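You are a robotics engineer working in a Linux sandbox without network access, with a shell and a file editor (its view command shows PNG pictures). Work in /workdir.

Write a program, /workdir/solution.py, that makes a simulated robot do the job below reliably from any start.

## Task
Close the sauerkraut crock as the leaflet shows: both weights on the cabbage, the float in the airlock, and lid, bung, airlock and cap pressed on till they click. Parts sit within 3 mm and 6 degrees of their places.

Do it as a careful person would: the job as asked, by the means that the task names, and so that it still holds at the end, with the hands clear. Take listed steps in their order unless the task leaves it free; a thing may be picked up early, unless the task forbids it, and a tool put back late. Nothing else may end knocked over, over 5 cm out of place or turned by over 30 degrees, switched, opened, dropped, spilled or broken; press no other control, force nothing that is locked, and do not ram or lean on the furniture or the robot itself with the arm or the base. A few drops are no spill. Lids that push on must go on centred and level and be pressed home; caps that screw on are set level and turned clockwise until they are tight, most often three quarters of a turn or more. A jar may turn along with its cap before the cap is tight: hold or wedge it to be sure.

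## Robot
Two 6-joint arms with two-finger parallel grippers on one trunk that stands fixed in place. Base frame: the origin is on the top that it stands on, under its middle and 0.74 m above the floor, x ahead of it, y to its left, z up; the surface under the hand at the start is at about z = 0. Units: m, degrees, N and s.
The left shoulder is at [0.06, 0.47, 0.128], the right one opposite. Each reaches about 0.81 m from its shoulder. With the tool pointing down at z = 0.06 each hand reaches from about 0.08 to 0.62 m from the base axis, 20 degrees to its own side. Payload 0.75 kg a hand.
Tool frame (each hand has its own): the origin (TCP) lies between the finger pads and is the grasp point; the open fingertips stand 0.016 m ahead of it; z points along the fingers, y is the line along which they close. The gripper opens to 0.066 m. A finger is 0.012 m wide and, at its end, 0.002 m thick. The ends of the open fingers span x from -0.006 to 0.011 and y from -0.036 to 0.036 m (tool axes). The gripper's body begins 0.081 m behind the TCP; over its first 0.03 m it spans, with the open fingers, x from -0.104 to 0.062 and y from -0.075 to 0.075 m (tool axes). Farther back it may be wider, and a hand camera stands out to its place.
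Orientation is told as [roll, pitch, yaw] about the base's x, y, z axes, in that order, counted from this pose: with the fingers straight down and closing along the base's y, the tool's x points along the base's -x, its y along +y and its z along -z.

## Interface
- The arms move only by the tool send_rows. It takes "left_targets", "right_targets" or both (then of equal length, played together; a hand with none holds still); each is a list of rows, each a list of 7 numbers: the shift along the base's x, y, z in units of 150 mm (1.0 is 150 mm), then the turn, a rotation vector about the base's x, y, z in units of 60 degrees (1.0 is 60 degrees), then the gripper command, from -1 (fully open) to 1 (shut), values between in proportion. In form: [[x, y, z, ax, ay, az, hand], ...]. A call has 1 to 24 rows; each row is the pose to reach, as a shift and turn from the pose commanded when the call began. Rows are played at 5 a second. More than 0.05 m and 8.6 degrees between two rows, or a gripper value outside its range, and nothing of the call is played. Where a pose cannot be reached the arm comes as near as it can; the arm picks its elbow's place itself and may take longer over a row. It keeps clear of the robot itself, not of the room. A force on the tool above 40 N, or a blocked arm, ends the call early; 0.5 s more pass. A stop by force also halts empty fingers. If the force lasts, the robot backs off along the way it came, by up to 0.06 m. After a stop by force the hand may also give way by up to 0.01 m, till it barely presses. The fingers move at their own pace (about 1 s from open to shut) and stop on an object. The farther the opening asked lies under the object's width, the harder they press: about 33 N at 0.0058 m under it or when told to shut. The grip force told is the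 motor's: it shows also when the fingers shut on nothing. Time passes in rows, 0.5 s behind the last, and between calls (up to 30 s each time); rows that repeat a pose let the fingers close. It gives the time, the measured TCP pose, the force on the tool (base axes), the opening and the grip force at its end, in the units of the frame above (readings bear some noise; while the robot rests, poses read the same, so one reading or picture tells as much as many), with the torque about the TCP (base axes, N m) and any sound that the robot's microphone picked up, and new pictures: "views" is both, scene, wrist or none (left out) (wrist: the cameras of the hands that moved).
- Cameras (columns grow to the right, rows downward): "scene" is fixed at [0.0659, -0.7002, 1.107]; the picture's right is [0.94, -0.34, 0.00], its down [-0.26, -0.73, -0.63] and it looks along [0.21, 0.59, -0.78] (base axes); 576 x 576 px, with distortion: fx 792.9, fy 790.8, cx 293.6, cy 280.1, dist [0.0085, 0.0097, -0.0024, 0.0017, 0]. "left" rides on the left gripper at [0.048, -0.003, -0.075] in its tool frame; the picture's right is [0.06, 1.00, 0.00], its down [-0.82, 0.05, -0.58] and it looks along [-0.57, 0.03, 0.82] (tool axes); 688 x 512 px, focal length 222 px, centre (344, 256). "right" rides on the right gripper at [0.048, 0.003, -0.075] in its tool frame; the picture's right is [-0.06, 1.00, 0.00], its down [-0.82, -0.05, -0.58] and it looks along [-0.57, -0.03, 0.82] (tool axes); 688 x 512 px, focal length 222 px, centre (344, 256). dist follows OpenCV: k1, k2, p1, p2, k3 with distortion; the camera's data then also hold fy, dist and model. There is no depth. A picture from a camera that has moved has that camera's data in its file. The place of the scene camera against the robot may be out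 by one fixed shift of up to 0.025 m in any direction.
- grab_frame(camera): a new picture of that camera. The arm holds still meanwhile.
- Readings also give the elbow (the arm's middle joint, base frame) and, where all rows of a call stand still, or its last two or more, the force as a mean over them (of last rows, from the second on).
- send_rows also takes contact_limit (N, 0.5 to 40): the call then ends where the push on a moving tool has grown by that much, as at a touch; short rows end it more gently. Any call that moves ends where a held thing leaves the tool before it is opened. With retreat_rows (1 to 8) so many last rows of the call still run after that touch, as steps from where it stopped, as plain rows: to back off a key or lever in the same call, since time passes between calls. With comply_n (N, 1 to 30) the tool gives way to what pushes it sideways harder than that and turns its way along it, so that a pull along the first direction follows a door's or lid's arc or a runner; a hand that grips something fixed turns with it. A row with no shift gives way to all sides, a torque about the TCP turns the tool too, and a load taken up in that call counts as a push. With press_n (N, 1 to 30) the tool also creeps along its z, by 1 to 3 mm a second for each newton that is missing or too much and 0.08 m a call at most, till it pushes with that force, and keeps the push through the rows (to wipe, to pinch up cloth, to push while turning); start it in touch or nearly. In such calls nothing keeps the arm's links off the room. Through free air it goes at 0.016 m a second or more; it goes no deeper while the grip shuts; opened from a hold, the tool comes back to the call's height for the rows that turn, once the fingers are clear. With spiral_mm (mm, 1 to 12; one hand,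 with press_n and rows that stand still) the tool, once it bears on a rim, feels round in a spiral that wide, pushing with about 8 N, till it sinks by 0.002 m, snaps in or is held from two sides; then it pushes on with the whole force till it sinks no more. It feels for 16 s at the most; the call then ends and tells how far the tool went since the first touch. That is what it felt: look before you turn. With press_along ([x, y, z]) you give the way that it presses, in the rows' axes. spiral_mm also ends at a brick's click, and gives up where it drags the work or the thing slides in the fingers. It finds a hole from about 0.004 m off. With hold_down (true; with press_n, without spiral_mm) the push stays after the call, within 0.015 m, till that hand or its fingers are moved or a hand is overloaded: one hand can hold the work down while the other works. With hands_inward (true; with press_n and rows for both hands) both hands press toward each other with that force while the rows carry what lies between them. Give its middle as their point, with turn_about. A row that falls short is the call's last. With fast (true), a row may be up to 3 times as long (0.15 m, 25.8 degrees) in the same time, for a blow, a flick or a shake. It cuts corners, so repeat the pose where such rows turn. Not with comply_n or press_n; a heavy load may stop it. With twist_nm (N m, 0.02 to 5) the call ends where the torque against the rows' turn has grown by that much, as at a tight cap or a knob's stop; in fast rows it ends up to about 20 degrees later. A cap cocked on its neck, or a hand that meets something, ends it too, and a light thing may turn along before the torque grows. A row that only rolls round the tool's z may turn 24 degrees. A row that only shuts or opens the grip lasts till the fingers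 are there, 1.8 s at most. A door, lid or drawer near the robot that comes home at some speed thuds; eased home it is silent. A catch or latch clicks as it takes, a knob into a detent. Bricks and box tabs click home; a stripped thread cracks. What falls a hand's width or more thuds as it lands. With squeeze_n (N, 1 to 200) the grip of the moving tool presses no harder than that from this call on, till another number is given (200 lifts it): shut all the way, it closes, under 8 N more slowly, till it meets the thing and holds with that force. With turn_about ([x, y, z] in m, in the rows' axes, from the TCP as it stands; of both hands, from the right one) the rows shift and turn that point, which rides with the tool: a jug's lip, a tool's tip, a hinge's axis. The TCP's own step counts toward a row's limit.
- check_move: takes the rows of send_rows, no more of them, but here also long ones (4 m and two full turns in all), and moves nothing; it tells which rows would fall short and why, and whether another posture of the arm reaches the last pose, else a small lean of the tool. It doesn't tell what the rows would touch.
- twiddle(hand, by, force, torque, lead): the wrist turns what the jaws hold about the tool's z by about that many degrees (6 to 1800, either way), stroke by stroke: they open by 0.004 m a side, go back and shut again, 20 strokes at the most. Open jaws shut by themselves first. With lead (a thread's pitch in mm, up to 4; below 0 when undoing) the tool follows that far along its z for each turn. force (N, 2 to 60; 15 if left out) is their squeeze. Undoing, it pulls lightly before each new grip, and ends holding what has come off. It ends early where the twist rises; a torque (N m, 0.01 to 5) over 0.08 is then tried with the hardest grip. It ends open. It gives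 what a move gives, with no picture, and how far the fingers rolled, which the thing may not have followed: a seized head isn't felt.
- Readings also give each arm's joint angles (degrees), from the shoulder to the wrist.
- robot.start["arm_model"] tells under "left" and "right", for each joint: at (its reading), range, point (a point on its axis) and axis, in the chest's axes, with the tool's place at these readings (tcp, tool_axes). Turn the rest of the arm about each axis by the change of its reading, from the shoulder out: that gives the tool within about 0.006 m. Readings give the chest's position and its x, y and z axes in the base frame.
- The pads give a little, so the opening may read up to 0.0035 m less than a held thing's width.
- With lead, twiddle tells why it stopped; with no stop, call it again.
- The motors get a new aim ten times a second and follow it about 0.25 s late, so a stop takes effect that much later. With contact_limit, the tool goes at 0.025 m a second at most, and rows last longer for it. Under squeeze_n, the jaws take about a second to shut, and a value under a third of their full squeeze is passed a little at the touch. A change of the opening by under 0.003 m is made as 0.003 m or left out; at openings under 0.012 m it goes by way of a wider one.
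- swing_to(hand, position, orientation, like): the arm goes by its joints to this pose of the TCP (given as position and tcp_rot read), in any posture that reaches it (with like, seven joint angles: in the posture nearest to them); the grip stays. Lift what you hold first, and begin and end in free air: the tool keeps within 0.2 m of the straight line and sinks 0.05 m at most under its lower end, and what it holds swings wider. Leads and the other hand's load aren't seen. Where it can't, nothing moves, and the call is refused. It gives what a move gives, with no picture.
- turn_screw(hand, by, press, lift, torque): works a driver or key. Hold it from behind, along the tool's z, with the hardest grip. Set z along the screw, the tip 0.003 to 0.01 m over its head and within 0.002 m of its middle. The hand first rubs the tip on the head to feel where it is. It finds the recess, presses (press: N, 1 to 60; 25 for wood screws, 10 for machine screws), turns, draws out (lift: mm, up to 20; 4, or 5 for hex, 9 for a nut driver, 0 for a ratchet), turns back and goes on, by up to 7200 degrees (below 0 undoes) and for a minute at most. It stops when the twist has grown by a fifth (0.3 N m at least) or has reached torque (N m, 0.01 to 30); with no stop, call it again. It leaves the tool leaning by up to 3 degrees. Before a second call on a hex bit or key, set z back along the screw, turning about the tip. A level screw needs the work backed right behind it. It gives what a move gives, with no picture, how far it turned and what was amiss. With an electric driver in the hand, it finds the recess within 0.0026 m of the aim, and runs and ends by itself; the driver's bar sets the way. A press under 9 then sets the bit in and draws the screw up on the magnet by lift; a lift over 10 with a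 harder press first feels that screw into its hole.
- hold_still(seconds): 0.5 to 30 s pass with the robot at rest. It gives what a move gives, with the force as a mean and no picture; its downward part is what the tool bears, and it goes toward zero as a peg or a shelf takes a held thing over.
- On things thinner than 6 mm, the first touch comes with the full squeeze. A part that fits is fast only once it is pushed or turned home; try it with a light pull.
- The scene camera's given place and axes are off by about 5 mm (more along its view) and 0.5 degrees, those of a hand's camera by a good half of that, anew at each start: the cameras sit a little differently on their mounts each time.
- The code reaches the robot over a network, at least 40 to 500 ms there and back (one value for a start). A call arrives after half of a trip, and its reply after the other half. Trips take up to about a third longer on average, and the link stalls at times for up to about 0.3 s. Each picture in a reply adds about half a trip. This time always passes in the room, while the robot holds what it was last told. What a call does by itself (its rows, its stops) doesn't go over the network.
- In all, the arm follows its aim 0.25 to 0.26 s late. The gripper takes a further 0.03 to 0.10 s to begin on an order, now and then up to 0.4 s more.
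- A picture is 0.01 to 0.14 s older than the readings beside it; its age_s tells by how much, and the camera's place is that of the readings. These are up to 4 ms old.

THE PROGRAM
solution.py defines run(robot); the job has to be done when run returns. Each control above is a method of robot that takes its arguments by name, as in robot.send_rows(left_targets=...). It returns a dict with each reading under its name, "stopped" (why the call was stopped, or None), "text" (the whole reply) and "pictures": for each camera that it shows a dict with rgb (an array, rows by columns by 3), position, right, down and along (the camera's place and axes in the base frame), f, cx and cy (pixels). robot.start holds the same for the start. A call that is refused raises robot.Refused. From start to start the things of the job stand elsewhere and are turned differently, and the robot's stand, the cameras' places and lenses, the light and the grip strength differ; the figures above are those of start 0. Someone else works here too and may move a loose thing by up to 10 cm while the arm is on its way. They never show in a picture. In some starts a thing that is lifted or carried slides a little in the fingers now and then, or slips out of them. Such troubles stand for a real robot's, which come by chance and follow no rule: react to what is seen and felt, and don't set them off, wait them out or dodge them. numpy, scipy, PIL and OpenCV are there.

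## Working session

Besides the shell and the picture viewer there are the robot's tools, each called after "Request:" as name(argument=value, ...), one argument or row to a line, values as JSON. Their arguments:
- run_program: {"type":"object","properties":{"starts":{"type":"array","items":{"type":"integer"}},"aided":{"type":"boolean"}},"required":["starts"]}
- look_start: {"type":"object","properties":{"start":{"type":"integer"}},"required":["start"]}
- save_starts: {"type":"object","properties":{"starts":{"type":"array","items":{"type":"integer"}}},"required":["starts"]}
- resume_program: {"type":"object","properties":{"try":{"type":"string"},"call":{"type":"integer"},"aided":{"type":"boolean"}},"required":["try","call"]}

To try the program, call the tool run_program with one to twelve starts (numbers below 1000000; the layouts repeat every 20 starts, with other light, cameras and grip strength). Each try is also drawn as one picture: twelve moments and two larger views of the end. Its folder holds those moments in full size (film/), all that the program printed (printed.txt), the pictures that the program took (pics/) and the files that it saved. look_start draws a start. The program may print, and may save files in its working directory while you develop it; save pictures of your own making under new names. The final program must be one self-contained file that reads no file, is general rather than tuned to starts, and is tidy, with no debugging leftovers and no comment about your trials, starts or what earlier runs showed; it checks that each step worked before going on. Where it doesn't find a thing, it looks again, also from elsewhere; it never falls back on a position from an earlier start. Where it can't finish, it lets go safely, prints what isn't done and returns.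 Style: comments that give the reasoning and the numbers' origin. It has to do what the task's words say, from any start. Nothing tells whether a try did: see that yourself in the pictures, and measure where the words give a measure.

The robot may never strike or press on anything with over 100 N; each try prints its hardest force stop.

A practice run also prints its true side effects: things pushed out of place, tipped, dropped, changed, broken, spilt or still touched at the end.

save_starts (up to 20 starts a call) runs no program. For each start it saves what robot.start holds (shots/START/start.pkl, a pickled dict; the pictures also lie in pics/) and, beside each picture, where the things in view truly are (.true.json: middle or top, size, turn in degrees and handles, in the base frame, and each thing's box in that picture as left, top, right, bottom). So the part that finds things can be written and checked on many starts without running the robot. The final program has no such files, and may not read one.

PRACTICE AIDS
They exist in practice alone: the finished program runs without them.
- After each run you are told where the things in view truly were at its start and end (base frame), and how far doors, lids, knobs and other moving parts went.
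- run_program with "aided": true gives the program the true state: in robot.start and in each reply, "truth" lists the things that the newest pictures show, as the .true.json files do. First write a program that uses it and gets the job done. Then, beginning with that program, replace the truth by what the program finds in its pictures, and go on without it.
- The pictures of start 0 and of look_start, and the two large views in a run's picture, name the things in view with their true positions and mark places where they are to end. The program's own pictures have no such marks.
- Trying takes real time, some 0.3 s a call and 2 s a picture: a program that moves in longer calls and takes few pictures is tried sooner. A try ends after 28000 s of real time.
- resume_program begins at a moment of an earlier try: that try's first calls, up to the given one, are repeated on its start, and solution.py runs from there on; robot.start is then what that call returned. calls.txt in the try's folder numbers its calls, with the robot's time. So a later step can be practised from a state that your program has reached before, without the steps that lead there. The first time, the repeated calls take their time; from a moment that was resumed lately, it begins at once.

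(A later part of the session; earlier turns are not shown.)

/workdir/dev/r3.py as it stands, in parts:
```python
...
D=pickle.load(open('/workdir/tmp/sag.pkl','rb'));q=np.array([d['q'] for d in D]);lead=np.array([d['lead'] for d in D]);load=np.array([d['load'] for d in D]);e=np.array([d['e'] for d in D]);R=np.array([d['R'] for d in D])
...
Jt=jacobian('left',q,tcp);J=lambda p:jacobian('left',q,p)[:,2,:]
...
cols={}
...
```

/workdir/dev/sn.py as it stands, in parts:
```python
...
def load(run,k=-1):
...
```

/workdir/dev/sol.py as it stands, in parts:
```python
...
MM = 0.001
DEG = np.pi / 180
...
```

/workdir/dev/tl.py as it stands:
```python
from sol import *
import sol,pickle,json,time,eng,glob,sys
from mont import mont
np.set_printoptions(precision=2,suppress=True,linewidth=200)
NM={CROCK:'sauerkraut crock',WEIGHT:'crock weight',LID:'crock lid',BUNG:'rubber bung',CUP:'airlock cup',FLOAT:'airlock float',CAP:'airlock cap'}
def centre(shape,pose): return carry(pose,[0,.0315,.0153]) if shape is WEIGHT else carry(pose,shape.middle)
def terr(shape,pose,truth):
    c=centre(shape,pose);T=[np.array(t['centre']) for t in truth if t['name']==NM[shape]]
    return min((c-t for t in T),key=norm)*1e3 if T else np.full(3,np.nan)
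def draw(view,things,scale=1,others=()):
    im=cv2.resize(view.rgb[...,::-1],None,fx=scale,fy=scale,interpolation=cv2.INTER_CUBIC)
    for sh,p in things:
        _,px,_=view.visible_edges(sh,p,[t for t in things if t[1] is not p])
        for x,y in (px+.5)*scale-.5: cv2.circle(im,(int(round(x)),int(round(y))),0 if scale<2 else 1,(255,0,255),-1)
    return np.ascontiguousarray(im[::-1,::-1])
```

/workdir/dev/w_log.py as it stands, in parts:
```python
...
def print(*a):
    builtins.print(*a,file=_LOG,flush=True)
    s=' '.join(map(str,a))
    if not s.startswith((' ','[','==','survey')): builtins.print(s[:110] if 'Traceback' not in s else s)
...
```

```bash
cd /workdir/dev; cat >> r3.py <<'E'
for i in np.argsort(-abs(r[:,2]))[:16]: print(D[i]['run'][-12:],D[i]['i'],D[i]['s'],'load',load[i],'res',r[i],'q',np.round(q[i]/DEG),'z',round(tcp[i,2],3))
C={f'{j}lead':cols[f'{j}lead'] for j in range(3)}
for j in(1,2,3,4): C[f'{j}h']=Jt[:,:,j]*J(hand)[:,j,None]*DEG;C[f'{j}l']=Jt[:,:,j]*(J(hand)[:,j]*(load>0))[:,None]*DEG
A=(np.concatenate([np.stack(list(C.values()),-1),G],-1)*W[:,None]).reshape(6*N,-1);w=np.ones(6*N)
for _ in range(5): x=np.linalg.lstsq(A*w[:,None],b*w,rcond=None)[0];r=b-A@x;w=1/np.sqrt(1+r**2)
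print(dict(zip(C,np.round(x,2).tolist())));r=r.reshape(N,6)/W/np.repeat([MM,DEG],3);print('res',1.48*np.median(abs(r),0),np.percentile(abs(r),95,0))
E
python3 r3.py | tail -18
```

```text
024_start278 372 right load 0 res [  1.44   2.05 -35.41  -2.87   1.66  -0.02] q [60. 34. 52. -2. 39.  6.] z 0.248
024_start210 297 right load 0 res [  0.64   0.95 -22.36  -2.14   0.61   0.09] q [69. 13. 91.  2. 22. -3.] z 0.218
024_start278 280 left load 0 res [ -2.89   0.02 -19.67   1.66   1.86  -0.13] q [-43.   0. 104. -10.  30.  14.] z 0.22
s/019_start5 239 left load 0 res [ -1.02   1.07 -19.19   2.37   1.08   0.03] q [ -68.    6.  124. -154.   33.  -17.] z 0.198
s/019_start3 264 right load 0 res [ -0.18   0.24 -19.02  -2.35  -0.04  -0.01] q [  83.   13.  113. -156.   32.  -20.] z 0.201
s/019_start1 259 right load 0 res [ -0.3   -0.   -18.3   -2.04   0.83  -0.1 ] q [ 64.   1. 103.   7.  32. -10.] z 0.215
024_start210 148 right load 2 res [ -1.14  -2.9  -14.31  -1.72   0.77  -0.07] q [69. 32. 58.  2. 68. -2.] z 0.167
024_start248 305 left load 0 res [ -1.66  -0.65 -13.63   1.03   1.72  -0.26] q [-29. -27. 134.  -3.  19.   4.] z 0.22
024_start216 199 left load 0 res [ -2.31   2.92 -13.18   1.91   1.03  -0.11] q [-65.  29.  62.  -2.  60.   7.] z 0.184
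s/019_start3 156 right load 2 res [  3.02  -1.93 -12.44  -1.33   0.19  -0.2 ] q [78. 30. 61. -1. 69. -2.] z 0.161
024_start209 191 left load 0 res [ -1.08   2.61 -11.67   1.51   1.06   0.08] q [-57.  17.  77.   2.  69.   4.] z 0.184
024_start233 194 left load 0 res [ -0.28   3.33 -11.17   2.    -0.01  -0.03] q [-76.  24.  69.  10.  67. 149.] z 0.178
024_start211 180 left load 0 res [ -0.1    3.82 -10.78   1.45   1.01   0.06] q [-63.  22.  71.   1.  63.   8.] z 0.183
s/019_start0 148 right load 2 res [ -2.78  -0.91 -10.64  -1.2    1.08   0.34] q [ 60.  34.  58.  11.  59. 155.] z 0.164
s/019_start1 187 left load 0 res [  1.05   2.59 -10.51   1.67   0.37   0.13] q [-66.  23.  67.  -2.  74.  -2.] z 0.186
024_start255 180 right load 2 res [ -1.19  -2.73 -10.47  -1.43   1.4   -0.21] q [ 62.  31.  59.   5.  69. 149.] z 0.164
{'0lead': 0.94, '1lead': 0.9, '2lead': 0.85, '1h': 2.64, '1l': 0.56, '2h': 1.54, '2l': 0.56, '3h': 7.11, '3l': 5.28, '4h': 1.1, '4l': 2.91}
res [0.87 0.84 1.19 0.15 0.19 0.28] [1.93 1.92 3.65 0.43 0.43 0.52]
```

```bash
cd /workdir/dev; wc -l src/*.py; cat src/10_geometry.py src/20_shapes.py
```

```text
  199 src/10_geometry.py
  177 src/20_shapes.py
  274 src/30_vision.py
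  279 src/40_world.py
  170 src/50_arm.py
  156 src/60_plan.py
  498 src/70_job.py
 1753 total
import copy
import itertools
from collections import Counter, namedtuple

import cv2
import numpy as np
from scipy import ndimage
from scipy.optimize import lsq_linear
from scipy.spatial.transform import Rotation

# ---------------------------------------------------------------------------
# Poses: 4x4 matrices, in metres and radians.  Most helpers take whole arrays.
# ---------------------------------------------------------------------------
MM = 0.001
DEG = np.pi / 180
X, Y, Z = np.eye(3)
inv = np.linalg.inv
norm = np.linalg.norm


def shift(offset):
    offset = np.asarray(offset, float)
    pose = np.broadcast_to(np.eye(4), offset.shape[:-1] + (4, 4)).copy()
    pose[..., :3, 3] = offset
    return pose


def turn(axis, angle):
    """Rotation about the x, y or z axis (0, 1, 2)."""
    angle = np.asarray(angle, float)
    pose = shift(np.zeros(angle.shape + (3,)))
    i, j = (axis + 1) % 3, (axis + 2) % 3
    pose[..., i, i] = pose[..., j, j] = np.cos(angle)
    pose[..., j, i] = np.sin(angle)
    pose[..., i, j] = -np.sin(angle)
    return pose


def from_twist(twist):
    """Pose from six numbers: a shift and a rotation vector."""
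    pose = shift(twist[..., :3])
    pose[..., :3, :3] = Rotation.from_rotvec(twist[..., 3:]).as_matrix()
    return pose


def to_twist(pose):
    return np.concatenate([pose[..., :3, 3], Rotation.from_matrix(pose[..., :3, :3]).as_rotvec()], -1)


def between(start, end):
    """Shift and turn from one pose to another, both along the base's axes."""
    step = shift(end[..., :3, 3] - start[..., :3, 3])
    step[..., :3, :3] = end[..., :3, :3] @ np.swapaxes(start[..., :3, :3], -1, -2)
    return to_twist(step)


def nudged(pose, twist):
    """The pose shifted and turned about its own origin, along the base's axes."""
    result = shift(pose[..., :3, 3] + twist[..., :3])
    result[..., :3, :3] = Rotation.from_rotvec(twist[..., 3:]).as_matrix() @ pose[..., :3, :3]
    return result


def carry(pose, points):
    return np.asarray(points) @ np.swapaxes(pose[..., :3, :3], -1, -2) + (
        pose[..., None, :3, 3] if pose.ndim > 2 else pose[:3, 3])


def raised(pose, height):
    return shift(Z * height) @ pose


def axes_pose(axes, position):
    """Pose from rounded axes (columns), made square again."""
    u, _, vt = np.linalg.svd(axes)
    pose = shift(position)
    pose[:3, :3] = u @ vt
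    return pose


def lean_of(pose):
    """Angle between a pose's z axis and the vertical."""
    return np.arccos(np.clip(pose[..., 2, 2], -1, 1))


def wrapped(angle):
    return (angle + np.pi) % (2 * np.pi) - np.pi


# ---------------------------------------------------------------------------
# The arms.  Link lengths are those of robot.start["arm_model"] turned back to
# zero readings, where the arm points straight up.  Here q holds the six moving
# joints, with signs chosen so that both arms obey the same formulas.
# ---------------------------------------------------------------------------
SIDES = ("left", "right")
SHOULDER = {"left": np.array([0.06, 0.47, 0.128]), "right": np.array([0.06, -0.47, 0.128])}
UPPER_ARM = np.array([0.0595, 0.0, 0.3])
FOREARM = 0.3
HAND_LENGTH = 0.1998
FULL_REACH = norm(UPPER_ARM) + FOREARM
# The joint ranges less a few degrees for sag and zero errors; the wrist's pitch
# also stays off 0, where the two roll joints line up.
Q_LOW = np.array([-168, -60, 5, -168, 14, -168]) * DEG
Q_HIGH = np.array([168, 68, 170, 168, 122, 168]) * DEG
TOOL_DOWN = turn(1, np.pi)
# The hand cameras in the tool frame, as the interface gives them (right, down, along).
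CAMERA_MOUNT = {
    "left": axes_pose([[0.0601, -0.8166, -0.574], [0.9982, 0.0492, 0.0345], [0, -0.575, 0.8181]],
                      [0.0476, -0.0029, -0.0751]),
    "right": axes_pose([[-0.0601, -0.8166, -0.574], [0.9982, -0.0492, -0.0345], [0, -0.575, 0.8181]],
                       [0.0476, 0.0029, -0.0751])}


def links(side, q):
    """The frame after each of the six joints."""
    q = np.moveaxis(np.asarray(q), -1, 0)
    frames = [shift(SHOULDER[side]) @ turn(2, q[0])]
    frames.append(frames[-1] @ turn(1, q[1]))
    frames.append(frames[-1] @ shift(UPPER_ARM) @ turn(1, q[2]))
    frames.append(frames[-1] @ shift(Z * FOREARM) @ turn(2, q[3]))
    frames.append(frames[-1] @ turn(1, q[4]))
    frames.append(frames[-1] @ turn(2, q[5]))
    return frames


def forward(side, q):
    return links(side, q)[-1] @ shift(Z * HAND_LENGTH)


def jacobian(side, q, point):
    """Shift of a point on the hand, and the hand's turn, for each joint (..., 6, 6)."""
    columns = []
    for frame, k in zip(links(side, q), (2, 1, 1, 2, 1, 2)):
        axis = frame[..., :3, k]
        columns.append(np.concatenate([np.cross(axis, point - frame[..., :3, 3]), axis], -1))
    return np.stack(columns, -1)


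def inverse(side, tool, longest=FULL_REACH):
    """Elbow-up joint angles for tool poses, and how far the wrist is from the shoulder.

    Where that is more than the longest span allowed, the wrist stops short."""
    wrist = tool[..., :3, 3] - HAND_LENGTH * tool[..., :3, 2] - SHOULDER[side]
    span = norm(wrist, axis=-1)
    upper, bend, used = norm(UPPER_ARM), np.arctan2(UPPER_ARM[0], UPPER_ARM[2]), np.minimum(span, longest)
    at_shoulder = np.arccos(np.clip((upper**2 + used**2 - FOREARM**2) / (2 * upper * used), -1, 1))
    at_elbow = np.arccos(np.clip((upper**2 + FOREARM**2 - used**2) / (2 * upper * FOREARM), -1, 1))
    waist = np.arctan2(wrist[..., 1], wrist[..., 0])
    shoulder = np.arccos(wrist[..., 2] / span) - at_shoulder - bend
    elbow = np.pi - at_elbow + bend
    rest = turn(1, -shoulder - elbow) @ turn(2, -waist) @ tool
    return np.stack([waist, shoulder, elbow, np.arctan2(rest[..., 1, 2], rest[..., 0, 2]), lean_of(rest),
                     np.arctan2(rest[..., 2, 1], -rest[..., 2, 0])], -1), span


def aimed(position, heading, lean):
    """Tool pose with level jaws; it leans towards the heading, with the camera on the low side."""
    return shift(position) @ turn(2, heading) @ turn(1, -np.asarray(lean)) @ TOOL_DOWN


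# The fingers, measured in the hand cameras' pictures.  Their ends are 11 mm wide
# and toe in, so they bear on a thing just behind the tips, a little off the TCP.
FINGER_TIP = 0.0162
FINGER_MIDDLE = np.array([0.0037, -0.001, 0.0])
OPEN_GAP = 0.066


def on_fingers(points, gap):
    """Points given as (x, outwards from the pad, z, ...), placed on both fingers."""
    both = []
    for sign in (-1, 1):
        placed = np.array(points, float)
        placed[:, 1] = sign * (placed[:, 1] + gap / 2) + FINGER_MIDDLE[1]
        both.append(placed)
    return both


def hand_balls(gap):
    """Balls (x, y, z, radius) that fill the hand, in the tool frame; the first four are the tips."""
    tips = on_fingers([(0.0005, 0.002, 0.0137, 0.0025), (0.007, 0.002, 0.0137, 0.0025)], gap)
    fingers = on_fingers([(-0.002, 0.005, 0.002, 0.005), (0.008, 0.005, 0.002, 0.005),
                          (-0.005, 0.009, -0.014, 0.008), (0.009, 0.009, -0.014, 0.008),
                          (-0.01, 0.014, -0.035, 0.011), (0.013, 0.014, -0.035, 0.011),
                          (-0.016, 0.017, -0.06, 0.015), (0.018, 0.017, -0.06, 0.015)], gap)
    rail = [(x, y, -0.097, 0.021) for x in (-0.015, 0.015) for y in (-0.06, -0.03, 0, 0.03, 0.06)]
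    cameras = [(0.053, 0, -0.089, 0.014), (-0.052, 0, -0.13, 0.018)]
    cameras += [(-0.084, y, -0.122, 0.025) for y in (-0.008, 0.008)]
    wrist = [(0, 0, -0.135, 0.032), (0, 0, -0.17, 0.036), (0, 0, -0.205, 0.042)]
    return np.vstack(tips + fingers + [rail, cameras, wrist])


def arm_balls(side, q, gap):
    """Centres and radii of the balls that fill the hand, the forearm and the elbow."""
    frames = links(side, q)
    hand = hand_balls(gap)
    forearm = np.outer(np.linspace(0, 0.25, 6), Z)
    centres = [carry(frames[-1] @ shift(Z * HAND_LENGTH), hand[:, :3]), carry(frames[2], forearm),
               carry(frames[1], [[0, 0, 0.29], [0, 0, 0.2]])]
    return np.concatenate(centres, -2), np.r_[hand[:, 3], 0.055, 0.04, 0.03, 0.03, 0.035, 0.04, 0.05, 0.035]


# ---------------------------------------------------------------------------
# The parts.  All sizes are in mm, measured by fitting these models to
# hand-camera pictures.  A part's frame has z up as it sits on the crock, with
# the origin under its axis.
# ---------------------------------------------------------------------------
def arc(radius, height, start=0.0, end=2 * np.pi):
    """Points along a level circle, and the step from each to the next."""
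    count = int((end - start) / (2 * np.pi) * (24 + 900 * radius))
    step = (end - start) / count
    angle = start + (np.arange(count) + 0.5) * step
    points = np.c_[radius * np.cos(angle), radius * np.sin(angle), np.full(count, height)]
    return points, np.cross(Z, points) * step


def segment(start, end):
    """Points about 3 mm apart along a line, and the step from each to the next."""
    start, end = np.asarray(start, float), np.asarray(end, float)
    count = 2 + int(norm(end - start) / (3 * MM))
    step = (end - start) / count
    return start + (np.arange(count)[:, None] + 0.5) * step, np.tile(step, (count, 1))


def joined(curves):
    return tuple(np.vstack(each) for each in zip(*curves))


def box_distance(*beyond):
    """Signed distance to a box, from how far a point lies beyond it along each axis."""
    outside = np.sqrt(sum(np.maximum(each, 0) ** 2 for each in beyond))
    return outside + np.minimum(np.maximum.reduce(beyond), 0)


class Turned:
    """A round part, made of tubes (inner radius, outer radius, bottom, top).

    rings are its circular edges (radius, height), barrels the walls whose
    outline shows (radius, bottom, top)."""
    round = True

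    def __init__(self, name, colour, tubes, rings, barrels):
        self.name, self.colour = name, colour
        self.tubes = np.array(tubes, float) * MM
        self.rings = [arc(radius * MM, height * MM) for radius, height in rings]
        self.barrels = np.array(barrels, float) * MM
        self.pieces = [np.vstack([arc(outer, low)[0], arc(outer, high)[0]]) for _, outer, low, high in self.tubes]
        self.radius, self.height = self.tubes[:, 1].max(), self.tubes[:, 3].max()
        self.middle = Z * self.height / 2

    def edges(self, eye):
        curves = list(self.rings)
        for radius, low, high in self.barrels:
            spread = np.arccos(min(1.0, radius / max(norm(eye[:2]), MM)))
            for angle in np.arctan2(eye[1], eye[0]) + np.array([-spread, spread]):
                foot = radius * np.array([np.cos(angle), np.sin(angle), 0])
                curves.append(segment(foot + Z * low, foot + Z * high))
        return joined(curves)

    def distance(self, points):
        r, z = np.hypot(points[..., 0], points[..., 1]), points[..., 2]
        return np.minimum.reduce([
            box_distance(np.maximum(r - outer, inner - r) if inner else r - outer, np.maximum(z - high, low - z))
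            for inner, outer, low, high in self.tubes])

    def topped(self, other, height):
        """This shape with another one fast on its axis, at this height."""
        both = copy.copy(self)
        both.tubes = np.vstack([self.tubes, other.tubes + [0, 0, height, height]])
        both.barrels = np.vstack([self.barrels, other.barrels + [0, height, height]])
        both.rings = self.rings + [(points + Z * height, steps) for points, steps in other.rings]
        both.pieces = self.pieces + [piece + Z * height for piece in other.pieces]
        both.height = height + other.height
        both.middle = Z * both.height / 2
        return both


class HalfDisc:
    """A weight: half a disc on the +y side of its frame, with a bar along x to hold it by."""
    name, colour, round = "weight", "clay", False
    radius, flat, thickness, taper, height = 61.8 * MM, 1.5 * MM, 15 * MM, 1.2 * MM, 31 * MM
    bar_length, bar_width, bar_y = 46 * MM, 12 * MM, 26.3 * MM
    middle = np.array([0, bar_y, thickness / 2])

    def __init__(self):
        curves = []
        for inset, height in ((self.taper, 0), (0, self.thickness)):
            radius, flat = self.radius - inset, self.flat + inset
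            cut = np.arcsin(flat / radius)
            curves += [arc(radius, height, cut, np.pi - cut), segment([-radius, flat, height], [radius, flat, height])]
        self.points, self.steps = joined(curves)
        bar = itertools.product(np.array([-0.5, 0.5]) * self.bar_length,
                                np.array([-0.5, 0.5]) * self.bar_width + self.bar_y, (self.thickness, self.height))
        self.pieces = [self.points, np.array(list(bar))]

    def edges(self, eye):
        """The disc's outline only: soft shadows blur the bar's edges and those between two faces."""
        outwards = np.cross(self.steps, Z) / norm(self.steps, axis=1, keepdims=True) - Z * self.taper / self.thickness
        wall_shows = ((eye - self.points) * outwards).sum(1) > 0
        face_shows = (eye[2] > self.points[:, 2]) == (self.points[:, 2] > 0)
        return self.points[wall_shows != face_shows], self.steps[wall_shows != face_shows]

    def distance(self, points):
        x, y, z = np.moveaxis(points, -1, 0)
        inset = self.taper * np.clip(1 - z / self.thickness, 0, 1)
        disc = box_distance(np.hypot(x, y) - self.radius + inset, self.flat + inset - y, np.maximum(z - self.thickness, -z))
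        bar = box_distance(abs(x) - self.bar_length / 2, abs(y - self.bar_y) - self.bar_width / 2,
                           np.maximum(z - self.height, -z))
        return np.minimum(disc, bar)


class Fingers:
    """The straight edges of the open fingers, in the tool frame."""
    round = False
    LINES = [(-0.0027, 0.0003, 0.012), (-0.02, 0.0051, -0.035),
             (0.0098, 0.0022, 0.012), (0.0153, 0.0143, -0.015),
             (-0.001, 0.0, FINGER_TIP), (0.0085, 0.0, FINGER_TIP)]

    def __init__(self, gap):
        self.curves = joined([segment(*ends) for finger in on_fingers(self.LINES, gap)
                              for ends in finger.reshape(-1, 2, 3)])

    def edges(self, eye):
        return self.curves


RIM, CABBAGE = 135 * MM, 98 * MM
CROCK = Turned("crock", "green", tubes=[(64, 78, 124.6, 135), (64, 74, 8, 130), (0, 74, 8, 98), (0, 71, 0, 20)],
               rings=[(78, 135.1), (63.9, 135.1), (78, 124.6), (64, 98), (74.1, 112.8), (74.1, 108.2), (74.1, 8)],
               barrels=[(74.1, 25, 100)])
WEIGHT = HalfDisc()
LID = Turned("lid", "wood", tubes=[(14, 78, 8, 20), (14, 23, 10, 36), (14, 63, 0, 18)],
             rings=[(78, 20.1), (78, 8), (23, 36), (14, 36.1), (23, 20.1)], barrels=[(23, 22, 35)])
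BUNG = Turned("bung", "black", tubes=[(6, 18, 14, 26), (6, 12.5, 0, 24)],
              rings=[(17.5, 25.8), (17.9, 14.2), (6, 26), (12.2, 0.3)], barrels=[(17.9, 15, 25)])
CUP = Turned("airlock", "pale", tubes=[(15.7, 18.5, 22, 77), (0, 18.5, 22, 25), (0, 4.7, 0, 24)],
             rings=[(18.3, 77), (18.3, 22), (3.2, 0.2)], barrels=[(18.3, 24, 75), (4.7, 5, 20)])
FLOAT = Turned("float", "amber", tubes=[(0, 11.4, 0, 35.8)],
               rings=[(10.8, 36), (11.3, 0.3)], barrels=[(11.4, 2, 34)])
CAP = Turned("cap", "red", tubes=[(0, 21.8, 0, 15.8)],
             rings=[(21.7, 15.7), (21.8, 0.4)], barrels=[(21.8, 2, 14)])
LOOSE = (WEIGHT, LID, BUNG, CUP, FLOAT, CAP)


def resting(shape, tipped):
    """The part on the table, its middle over the origin, tipped about y by this angle."""
    pose = turn(1, tipped) @ shift(-shape.middle)
    return raised(pose, -carry(pose, np.vstack(shape.pieces))[:, 2].min())


# How each part can lie.  The first way is the usual one; the others follow a fall.
UPRIGHT, LYING, UPSIDE_DOWN = 0.0, np.pi / 2, np.pi
RESTS = {shape: [resting(shape, angle) for angle in angles] for shape, angles in {
    CROCK: [UPRIGHT], WEIGHT: [UPRIGHT], LID: [UPRIGHT], BUNG: [UPRIGHT, UPSIDE_DOWN, LYING],
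    CUP: [LYING, UPSIDE_DOWN], FLOAT: [UPRIGHT, LYING], CAP: [UPRIGHT]}.items()}


def lies(pose):
    return abs(pose[2, 2]) < 0.7


def upturned(pose):
    return pose[2, 2] < -0.7


def yaw_of(pose):
    """The way that a lying part's axis points, or else its x axis."""
    return np.arctan2(*pose[1::-1, 2 if lies(pose) else 0])


def levelled(shape, pose, rests):
    """The nearest of these ways of resting, slid and turned on its floor to where the pose is."""
    middle = carry(pose, shape.middle)
    rest = min(rests, key=lambda rest: abs(lean_of(rest) - lean_of(pose))
               + 10 * abs(carry(rest, shape.middle)[2] - middle[2]))
    return (shift(middle * [1, 1, 0]) @ turn(2, yaw_of(pose) - yaw_of(rest))
            @ shift(carry(rest, shape.middle) * [-1, -1, 0]) @ rest)
```

```bash
cd /workdir/dev; cat src/50_arm.py
```

```text
# ---------------------------------------------------------------------------
# Moving.
# ---------------------------------------------------------------------------
class Setback(Exception):
    """A step went wrong in a way that another attempt may mend."""


# The longest row: a little under the interface's 0.05 m and 8.6 degrees.
ROW = np.array([0.042, 7.2 * DEG])
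ROW_UNITS = np.repeat([0.15, 60 * DEG], 3)
# N m for each radian that a joint is held back from its aim, from the torque readings under a push.
STIFFNESS = np.array([60, 230, 250, 22, 80, 12])
FULL_SQUEEZE = 200  # the interface's number for no limit
FORCE_STOP = 40  # N at which the robot ends a call
# What counts as the same miss in a fine move: sideways, in height, in tilt and in turn.
FINE = np.array([0.3 * MM, 0.3 * MM, MM, DEG, DEG, 0.5 * DEG])


def dead_band(q):
    """How far friction lets each joint rest behind its aim: half the motion lost when it turns back.

    The shoulder's grows with its load, that is with the wrist's reach.  The wrist joints run freely."""
    reach = norm(links("left", q)[3][..., :2, 3] - SHOULDER["left"][:2], axis=-1)
    return (np.array([0.26, 0.05, 0.45, 0, 0, 0]) + 1.45 * reach[..., None] * np.eye(6)[1]) * DEG


def length_of(twist):
    """How far a twist shifts, and how far it turns."""
    return np.stack([norm(twist[..., :3], axis=-1), norm(twist[..., 3:], axis=-1)], -1)


def densely(path, step):
    """Joint angles along straight legs through the path, at most a step apart."""
    legs = [np.linspace(start, end, 2 + int(abs(end - start).max() / step))[1:] for start, end in zip(path, path[1:])]
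    return np.vstack([path[0], *legs])


class Arm:
    def __init__(self, robot, world, side):
        self.robot, self.world, self.side = robot, world, side
        self.offsets = []  # of the camera's reading from the tool's, which has a small fixed error
        self.read(robot.start)
        self.aim = self.q  # the joint angles that the motors are aiming at
        self.lead = np.zeros(6)  # how far friction keeps them behind that, by the way that they last moved
        self.grip = -1.0
        self.load = None  # the part in the fingers
        self.in_hand = None  # its pose in the tool frame
        self.clicks = 0

    def read(self, reply):
        turned = Rotation.from_euler("xyz", reply[self.side + "_tcp_rot"], degrees=True).as_matrix()
        self.reading = axes_pose(turned, reply[self.side + "_position"]) @ TOOL_DOWN
        offset = np.median(self.offsets, axis=0) if self.offsets else np.zeros(6)
        self.q = inverse(self.side, nudged(self.reading, offset))[0]
        self.gap = reply[self.side + "_finger_gap"]
        self.force = np.array(reply[self.side + "_force"])

    @property
    def tool(self):
        return self.world.tool(self.side, self.q)

    def send(self, aims, **options):
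        """Play joint aims as rows.  Returns why the robot stopped early, if it did."""
        for first in range(0, len(aims), 24):
            batch = np.array(aims[first:first + 24])
            rows = between(forward(self.side, self.aim), forward(self.side, batch)) / ROW_UNITS
            rows = np.c_[rows, np.full(len(rows), self.grip)]
            try:
                reply = self.robot.send_rows(**{self.side + "_targets": rows.tolist()}, views="none", **options)
            except self.robot.Refused as refusal:
                raise Setback(f"a move of the {self.side} arm was refused: {refusal}") from refusal
            self.read(reply)
            self.clicks += "snap" in reply["text"] or "click" in reply["text"]
            for aim, band in zip(batch, dead_band(batch)):
                self.aim, self.lead = aim, np.clip(self.lead + aim - self.aim, -band, band)
            # After a stop, or a row that fell short, the robot counts from where the tool is.
            if reply["stopped"] or "out of reach" in reply["text"]:
                self.aim, self.lead = self.q, np.zeros(6)
                return reply["stopped"] or "out of reach"
        return None

    def follow(self, path, pace=1.0, rest=1):
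        """Move through free air along a path of joint angles, easing in and out, at this share of the top speed."""
        path = densely([self.q, *path], 0.25 * DEG)
        leads = [self.lead]
        for step, band in zip(np.diff(path, axis=0), dead_band(path[1:])):
            leads.append(np.clip(leads[-1] + 5 * step, -band, band))
        aims = np.vstack([self.aim, (path + leads)[1:]])
        poses = forward(self.side, aims)
        progress = np.r_[0, np.cumsum((length_of(between(poses[:-1], poses[1:])) / ROW).max(1) + 1e-9)]
        share = np.linspace(0, 1, 2 + int(1.5 * progress[-1] / pace))[1:]
        marks = np.r_[3 * share**2 - 2 * share**3, np.ones(rest)] * progress[-1]
        stopped = self.send(np.stack([np.interp(marks, progress, joint) for joint in aims.T], 1))
        if stopped:
            raise Setback(f"the {self.side} arm was stopped: {stopped}")
        # What lag there is beyond the dead band is sag; counting from here allows for it.
        self.aim = self.q + self.lead

    def glide(self, tool, pace=0.3):
        """Move straight to a pose through free air; it lands within some millimetres."""
        step = between(self.tool, tool)
        shares = np.linspace(0, 1, 2 + int((length_of(step) / [0.01, 3 * DEG]).max()))[1:]
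        path = self.world.joints(self.side, nudged(self.tool, np.outer(shares, step)))[0]
        self.follow(np.clip(path, Q_LOW - 5 * DEG, Q_HIGH + 3 * DEG), pace)

    def rise(self, height):
        self.glide(raised(self.tool, height))

    def levers(self, spot):
        return jacobian(self.side, self.q + self.world.errors[UNKNOWNS[self.side]][:6], carry(self.tool, spot))

    def lower(self, tool, spot, within=MM, step=7 * MM):
        """Come down to a pose in short steps, with a spot of the tool frame kept right over its place.

        The three big joints stick by millimetres whenever they turn back, so each keeps to its way
        unless it is far out, and the wrist mends the rest.  It ends early where the hand stops
        following, at about 10 N.  Returns how high the spot still is."""
        stalls, behind = 0, 0.0
        for _ in range(8 + int(length_of(between(self.tool, tool))[0] / step)):
            miss = between(self.tool @ shift(spot), tool @ shift(spot))
            height, aside, levers = -miss[2], norm(miss[:2]), self.levers(spot)
            if (aside < within and height < MM) or (stalls > 1 and behind > min(9 * MM, 2 * height)):
                break
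            way = np.linalg.solve(levers, miss)
            far = abs(way) > (0.3 if height > 9 * MM else 0.9) * DEG
            lead = np.sign(np.where(far | (self.lead == 0), way, self.lead)) * dead_band(self.q)
            # Less than the whole rest is asked for, since a joint that breaks loose adds to it.
            drop = min(step, height if height < 3 * MM else 0.7 * height)
            if aside > within + 0.2 * height or (lead * self.lead < 0).any():
                drop = min(drop, 0.2 * height)
            wanted = np.r_[0.8 * miss[:2], -drop, 0.5 * miss[3:]]
            change = lsq_linear(np.vstack([levers / FINE[:, None], np.eye(6) / (4 * DEG)]), np.r_[wanted / FINE, 0 * FINE],
                                (np.where(lead > 0, 0, -4 * DEG), np.where(lead < 0, 0, 4 * DEG))).x
            if self.send([self.aim + change + lead - self.lead] * 3):
                break
            asked, sunk = -levers[2] @ change, height + between(self.tool @ shift(spot), tool @ shift(spot))[2]
            behind = max(0, behind + asked - sunk)
            stalls = stalls + 1 if sunk < 0.3 * asked or asked < 0.5 * MM < behind else 0
        return -between(self.tool @ shift(spot), tool @ shift(spot))[2]

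    def press(self, spot, travel, shove=False):
        """Push straight down at a spot, harder and harder, until something clicks.  Returns whether it did.

        Each joint's aim runs ahead by just what makes it bear its share, so the hand neither
        tips nor pushes sideways.  The push ends if the spot sinks by more than this travel.
        The force reading includes friction, so the robot's stop can come too soon for a stiff
        fit; a shove adds the last 15 N in a single row, which the stop is too slow to prevent."""
        clicks, start, height = self.clicks, self.aim, carry(self.tool, spot)[2]
        down = np.linalg.solve(self.levers(spot), -np.eye(6)[2])
        per_newton = -self.levers(spot)[2] / STIFFNESS
        stopped, sunk = None, 0.0
        for force in np.arange(5, 60, 4):
            aim = start + sunk * down + force * per_newton
            stopped = self.send([(self.aim + aim) / 2, aim, aim])
            sunk = np.clip(height - carry(self.tool, spot)[2], sunk, sunk + 6 * MM)
            if stopped or self.clicks > clicks or sunk > travel:
                break
            if norm(self.force) > FORCE_STOP - 6:
                stopped = self.send([aim + 15 * per_newton] * 3) if shove else None
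                break
        if not stopped:
            self.send(np.linspace(self.aim, start + sunk * down, 7)[1:])
        return self.clicks > clicks

    def set_gap(self, gap, squeeze=FULL_SQUEEZE):
        """Open or shut the fingers to this gap; at 0 they grip with the squeeze given."""
        self.grip = float(np.clip(1 - 2 * gap / OPEN_GAP, -1, 1))
        self.send([self.aim] * 5, squeeze_n=squeeze)
```

```bash
cd /workdir/dev; cat src/60_plan.py
```

```text
# ---------------------------------------------------------------------------
# Planning: which hand takes a part how, and by which way it gets there.
# ---------------------------------------------------------------------------
# The spot on the pads that bears on a part, and how far the pads' corners reach beyond it.
PAD = FINGER_MIDDLE + Z * 0.012
PAD_AHEAD, PAD_ASIDE = FINGER_TIP - PAD[2], 5.5 * MM
# For each part: the width that is gripped, the height down to which the fingertips may
# go (2 to 3 mm above what lies below them), the gap to come with, and the squeeze in N.
# The rubber and the thin plastic are held lightly, so that they keep their shape.
Hold = namedtuple("Hold", "width lowest opening squeeze")
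HOLDS = {WEIGHT: Hold(12 * MM, 17.5 * MM, 36 * MM, FULL_SQUEEZE),
         LID: Hold(46 * MM, 22.5 * MM, OPEN_GAP, FULL_SQUEEZE),
         BUNG: Hold(36 * MM, 18 * MM, 60 * MM, 9), CUP: Hold(37 * MM, 46 * MM, 60 * MM, 14),
         FLOAT: Hold(23 * MM, 26 * MM, 50 * MM, 12), CAP: Hold(44 * MM, 3 * MM, OPEN_GAP, 14)}
SPINS = turn(2, np.arange(-180, 180, 10) * DEG)
HOVER = 0.05
RELEASE = 0.01  # how much wider than the part the fingers open to let it go
# The arms' stands reach this far to the sides; beyond them there may be a wall.
SIDE_ROOM = 0.6
# The mast between the arms, as (x, y, z, radius).
MAST = np.array([(-0.2 * z, 0, z, 0.05) for z in np.arange(0, 0.5, 0.04)])
FINGER_BALLS, HAND_BALLS = 12, len(hand_balls(0))

Plan = namedtuple("Plan", "cost part arm grasp goal")


def spins_of(shape):
    return SPINS if shape.round else np.eye(4)[None]


def grasps_for(shape):
    """Tool poses in the part's frame, at every lean about the line on which the fingers close."""
    leans = (np.arange(-50, 51, 10) if shape in (WEIGHT, LID) else np.arange(-180, 180, 7.5)) * DEG
    heights = HOLDS[shape].lowest + PAD_AHEAD * abs(np.cos(leans)) + PAD_ASIDE * abs(np.sin(leans))
    poses = aimed(np.outer(heights, Z) + shape.middle * Y, 0, leans) @ shift(-PAD)
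    if shape.round:
        return poses
    return np.vstack([poses, shift(shape.middle) @ turn(2, np.pi) @ shift(-shape.middle) @ poses])


GRASPS = {shape: grasps_for(shape) for shape in LOOSE}


class Planner:
    def __init__(self, world, arms):
        self.world, self.arms = world, arms
        self.shunned = []  # tool poses at which something went wrong

    def other(self, arm):
        return self.arms[1 - self.arms.index(arm)]

    def parked(self, arm):
        """Out at the arm's own side, high enough to be over everything, looking across the table."""
        out = np.sign(SHOULDER[arm.side][1])
        return self.world.joints(arm.side, aimed([0.32, out * 0.45, 0.29], -out * 70 * DEG, 0))[0]

    def room_for(self, points, but=()):
        """Distance from points to the table and to all that stands on it."""
        room = np.minimum(points[..., 2], self.world.room_at(points))
        for part in self.world.parts:
            if part not in but:
                room = np.minimum(room, part.shape.distance(carry(inv(part.pose), points)))
        return room

    def clearance(self, arm, q, gap, other_q, but=()):
        """The least room around the arm.  All but the fingers' ends count as 5 mm thicker."""
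        centres, radii = self.world.balls(arm.side, q, gap)
        radii = radii + 5 * MM * (np.arange(len(radii)) >= FINGER_BALLS)
        room = SIDE_ROOM + 5 * MM - abs(centres[..., 1])
        room[..., :HAND_BALLS] = np.minimum(room[..., :HAND_BALLS], self.room_for(centres[..., :HAND_BALLS, :], but))
        others, sizes = self.world.balls(self.other(arm).side, other_q, OPEN_GAP)
        for centre, size in zip(np.vstack([others[FINGER_BALLS:], MAST[:, :3]]), np.r_[sizes[FINGER_BALLS:], MAST[:, 3]]):
            room = np.minimum(room, norm(centres - centre, axis=-1) - size)
        return (room - radii).min(-1)

    def effort(self, arm, tools, gap, but=()):
        """How awkward it is to come down to these tool poses; infinite where it can't be done."""
        q, span = self.world.joints(arm.side, np.stack([tools, raised(tools, HOVER)]))
        spare = np.minimum(q - Q_LOW, Q_HIGH - q).min((0, -1))
        stretch = FULL_REACH - span.max(0)
        # Jaws that aren't level would meet a lying part one before the other.
        askew, lean = tools[..., 2, 1], lean_of(tools @ TOOL_DOWN)
        possible = (spare > 0) & (stretch > 0.01) & (abs(askew) < 0.3) & (lean < 100 * DEG)
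        room = np.full(possible.shape, -1.0)
        room[possible] = self.clearance(arm, q[:, possible], gap, self.parked(self.other(arm)), but).min(0)
        # The forearm's roll is the softest joint, so the tool should lean in the arm's plane.
        cost = (0.02 / np.maximum(stretch, 0.01) + np.exp(-spare / (5 * DEG)) + 3 * np.sin(q[0, ..., 3]) ** 2
                + 0.05 * q[0, ..., 5] ** 2 + lean**2 + 200 * askew**2 + 3 * np.exp(-np.maximum(room, 0) / 0.004))
        for tool in self.shunned:
            near = norm(tools[..., :3, 3] - tool[:3, 3], axis=-1) < 0.08
            cost = cost + 2 * near * np.exp(-norm(tools[..., :3, :3] - tool[:3, :3], axis=(-2, -1)) ** 2 / 0.4)
        return np.where(room > 0, cost, np.inf)

    def efforts(self, part, pose, gap):
        """The effort for each arm, each turn about a round part's axis and each grasp, with the part at a pose."""
        tools = pose @ spins_of(part.shape)[:, None] @ GRASPS[part.shape]
        return np.array([self.effort(arm, tools, gap, [part]) for arm in self.arms])

    def plans(self, part, goals):
        """For each goal, the best plan to take the part there."""
        hold, plans = HOLDS[part.shape], []
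        taking = self.efforts(part, part.pose, hold.opening)
        for goal in goals:
            costs = taking.min(1) + self.efforts(part, goal, hold.width + RELEASE).min(1)
            arm, grasp = np.unravel_index(costs.argmin(), costs.shape)
            spin = spins_of(part.shape)[taking[arm, :, grasp].argmin()]
            plans.append(Plan(costs.min(), part, self.arms[arm], spin @ GRASPS[part.shape][grasp], goal))
        return plans

    def spare_places(self, part):
        """Poses in which the part could be laid on bare table, with room for the fingers around it."""
        spots = TABLE[::7, ::7][self.world.bare[::7, ::7]]
        spots = spots[(spots[:, 0] > 0.15) & (spots[:, 0] < 0.55) & (abs(spots[:, 1]) < 0.45)]
        room = self.world.room_at(spots)
        for other in self.world.parts:
            if other is not part:
                room = np.minimum(room, norm((spots - other.middle)[:, :2], axis=1) - other.shape.radius)
        spots = spots[np.argsort(-room)[:max(3, np.count_nonzero(room > max(part.shape.radius, 0.04) + 0.04))]][:24]
        rests = RESTS[part.shape][:1] + [rest for rest in RESTS[part.shape][1:] if lies(rest) and upturned(part.pose)]
        return np.array([shift(spot) @ spin @ rest for rest in rests for spot in spots
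                         for spin in (SPINS[::4] if lies(rest) or not part.shape.round else SPINS[:1])])

    def relay(self, part, goals):
        """The plan to lay the part where it is best taken anew, for one of the goals; its cost is that of both ways."""
        hold, places = HOLDS[part.shape], self.spare_places(part)
        taking = self.efforts(part, part.pose, hold.opening).min(1)
        putting = np.min([self.efforts(part, goal, hold.width + RELEASE).min(1) for goal in goals], axis=0)
        stopping = np.array([self.efforts(part, place, hold.opening).min(1) for place in places])
        costs = (taking + stopping).min((1, 2)) + (stopping + putting).min((1, 2))
        return self.plans(part, [places[costs.argmin()]])[0]._replace(cost=costs.min())

    def route(self, arm, end):
        """Joint angles for a way up, across and down: the lowest with room to spare."""
        ends = np.array([arm.q, end])
        tools = self.world.tool(arm.side, ends)
        far = norm(tools[0, :3, 3] - tools[1, :3, 3]) > 0.08
        best = None
        for height in ([] if far else [0.0]) + [0.17, 0.21, 0.25, 0.29, 0.33]:
            tops = shift(np.outer(np.maximum(height - tools[:, 2, 3], 0), Z)) @ tools
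            path = [ends[0], *np.clip(self.world.joints(arm.side, tops)[0], Q_LOW, Q_HIGH), ends[1]]
            q = densely(path, 2 * DEG)
            room = self.clearance(arm, q, arm.gap, self.other(arm).q)
            along = self.world.tool(arm.side, q)
            if arm.load:
                outline = carry(along @ arm.in_hand, np.vstack(arm.load.shape.pieces)[::3])
                room = np.minimum(room, self.room_for(outline).min(-1))
            # Near its ends the way can't have more room than they have.
            gone = norm(along[:, None, :3, 3] - tools[:, :3, 3], axis=-1)
            shortfall = (np.minimum(0.03, (room[[0, -1]] + 0.25 * gone).min(1)) - room).max()
            if best is None or shortfall < best[0] - 2 * MM:
                best = shortfall, room.min(), path
            if shortfall < 3 * MM:
                break
        return best[2][1:]
```

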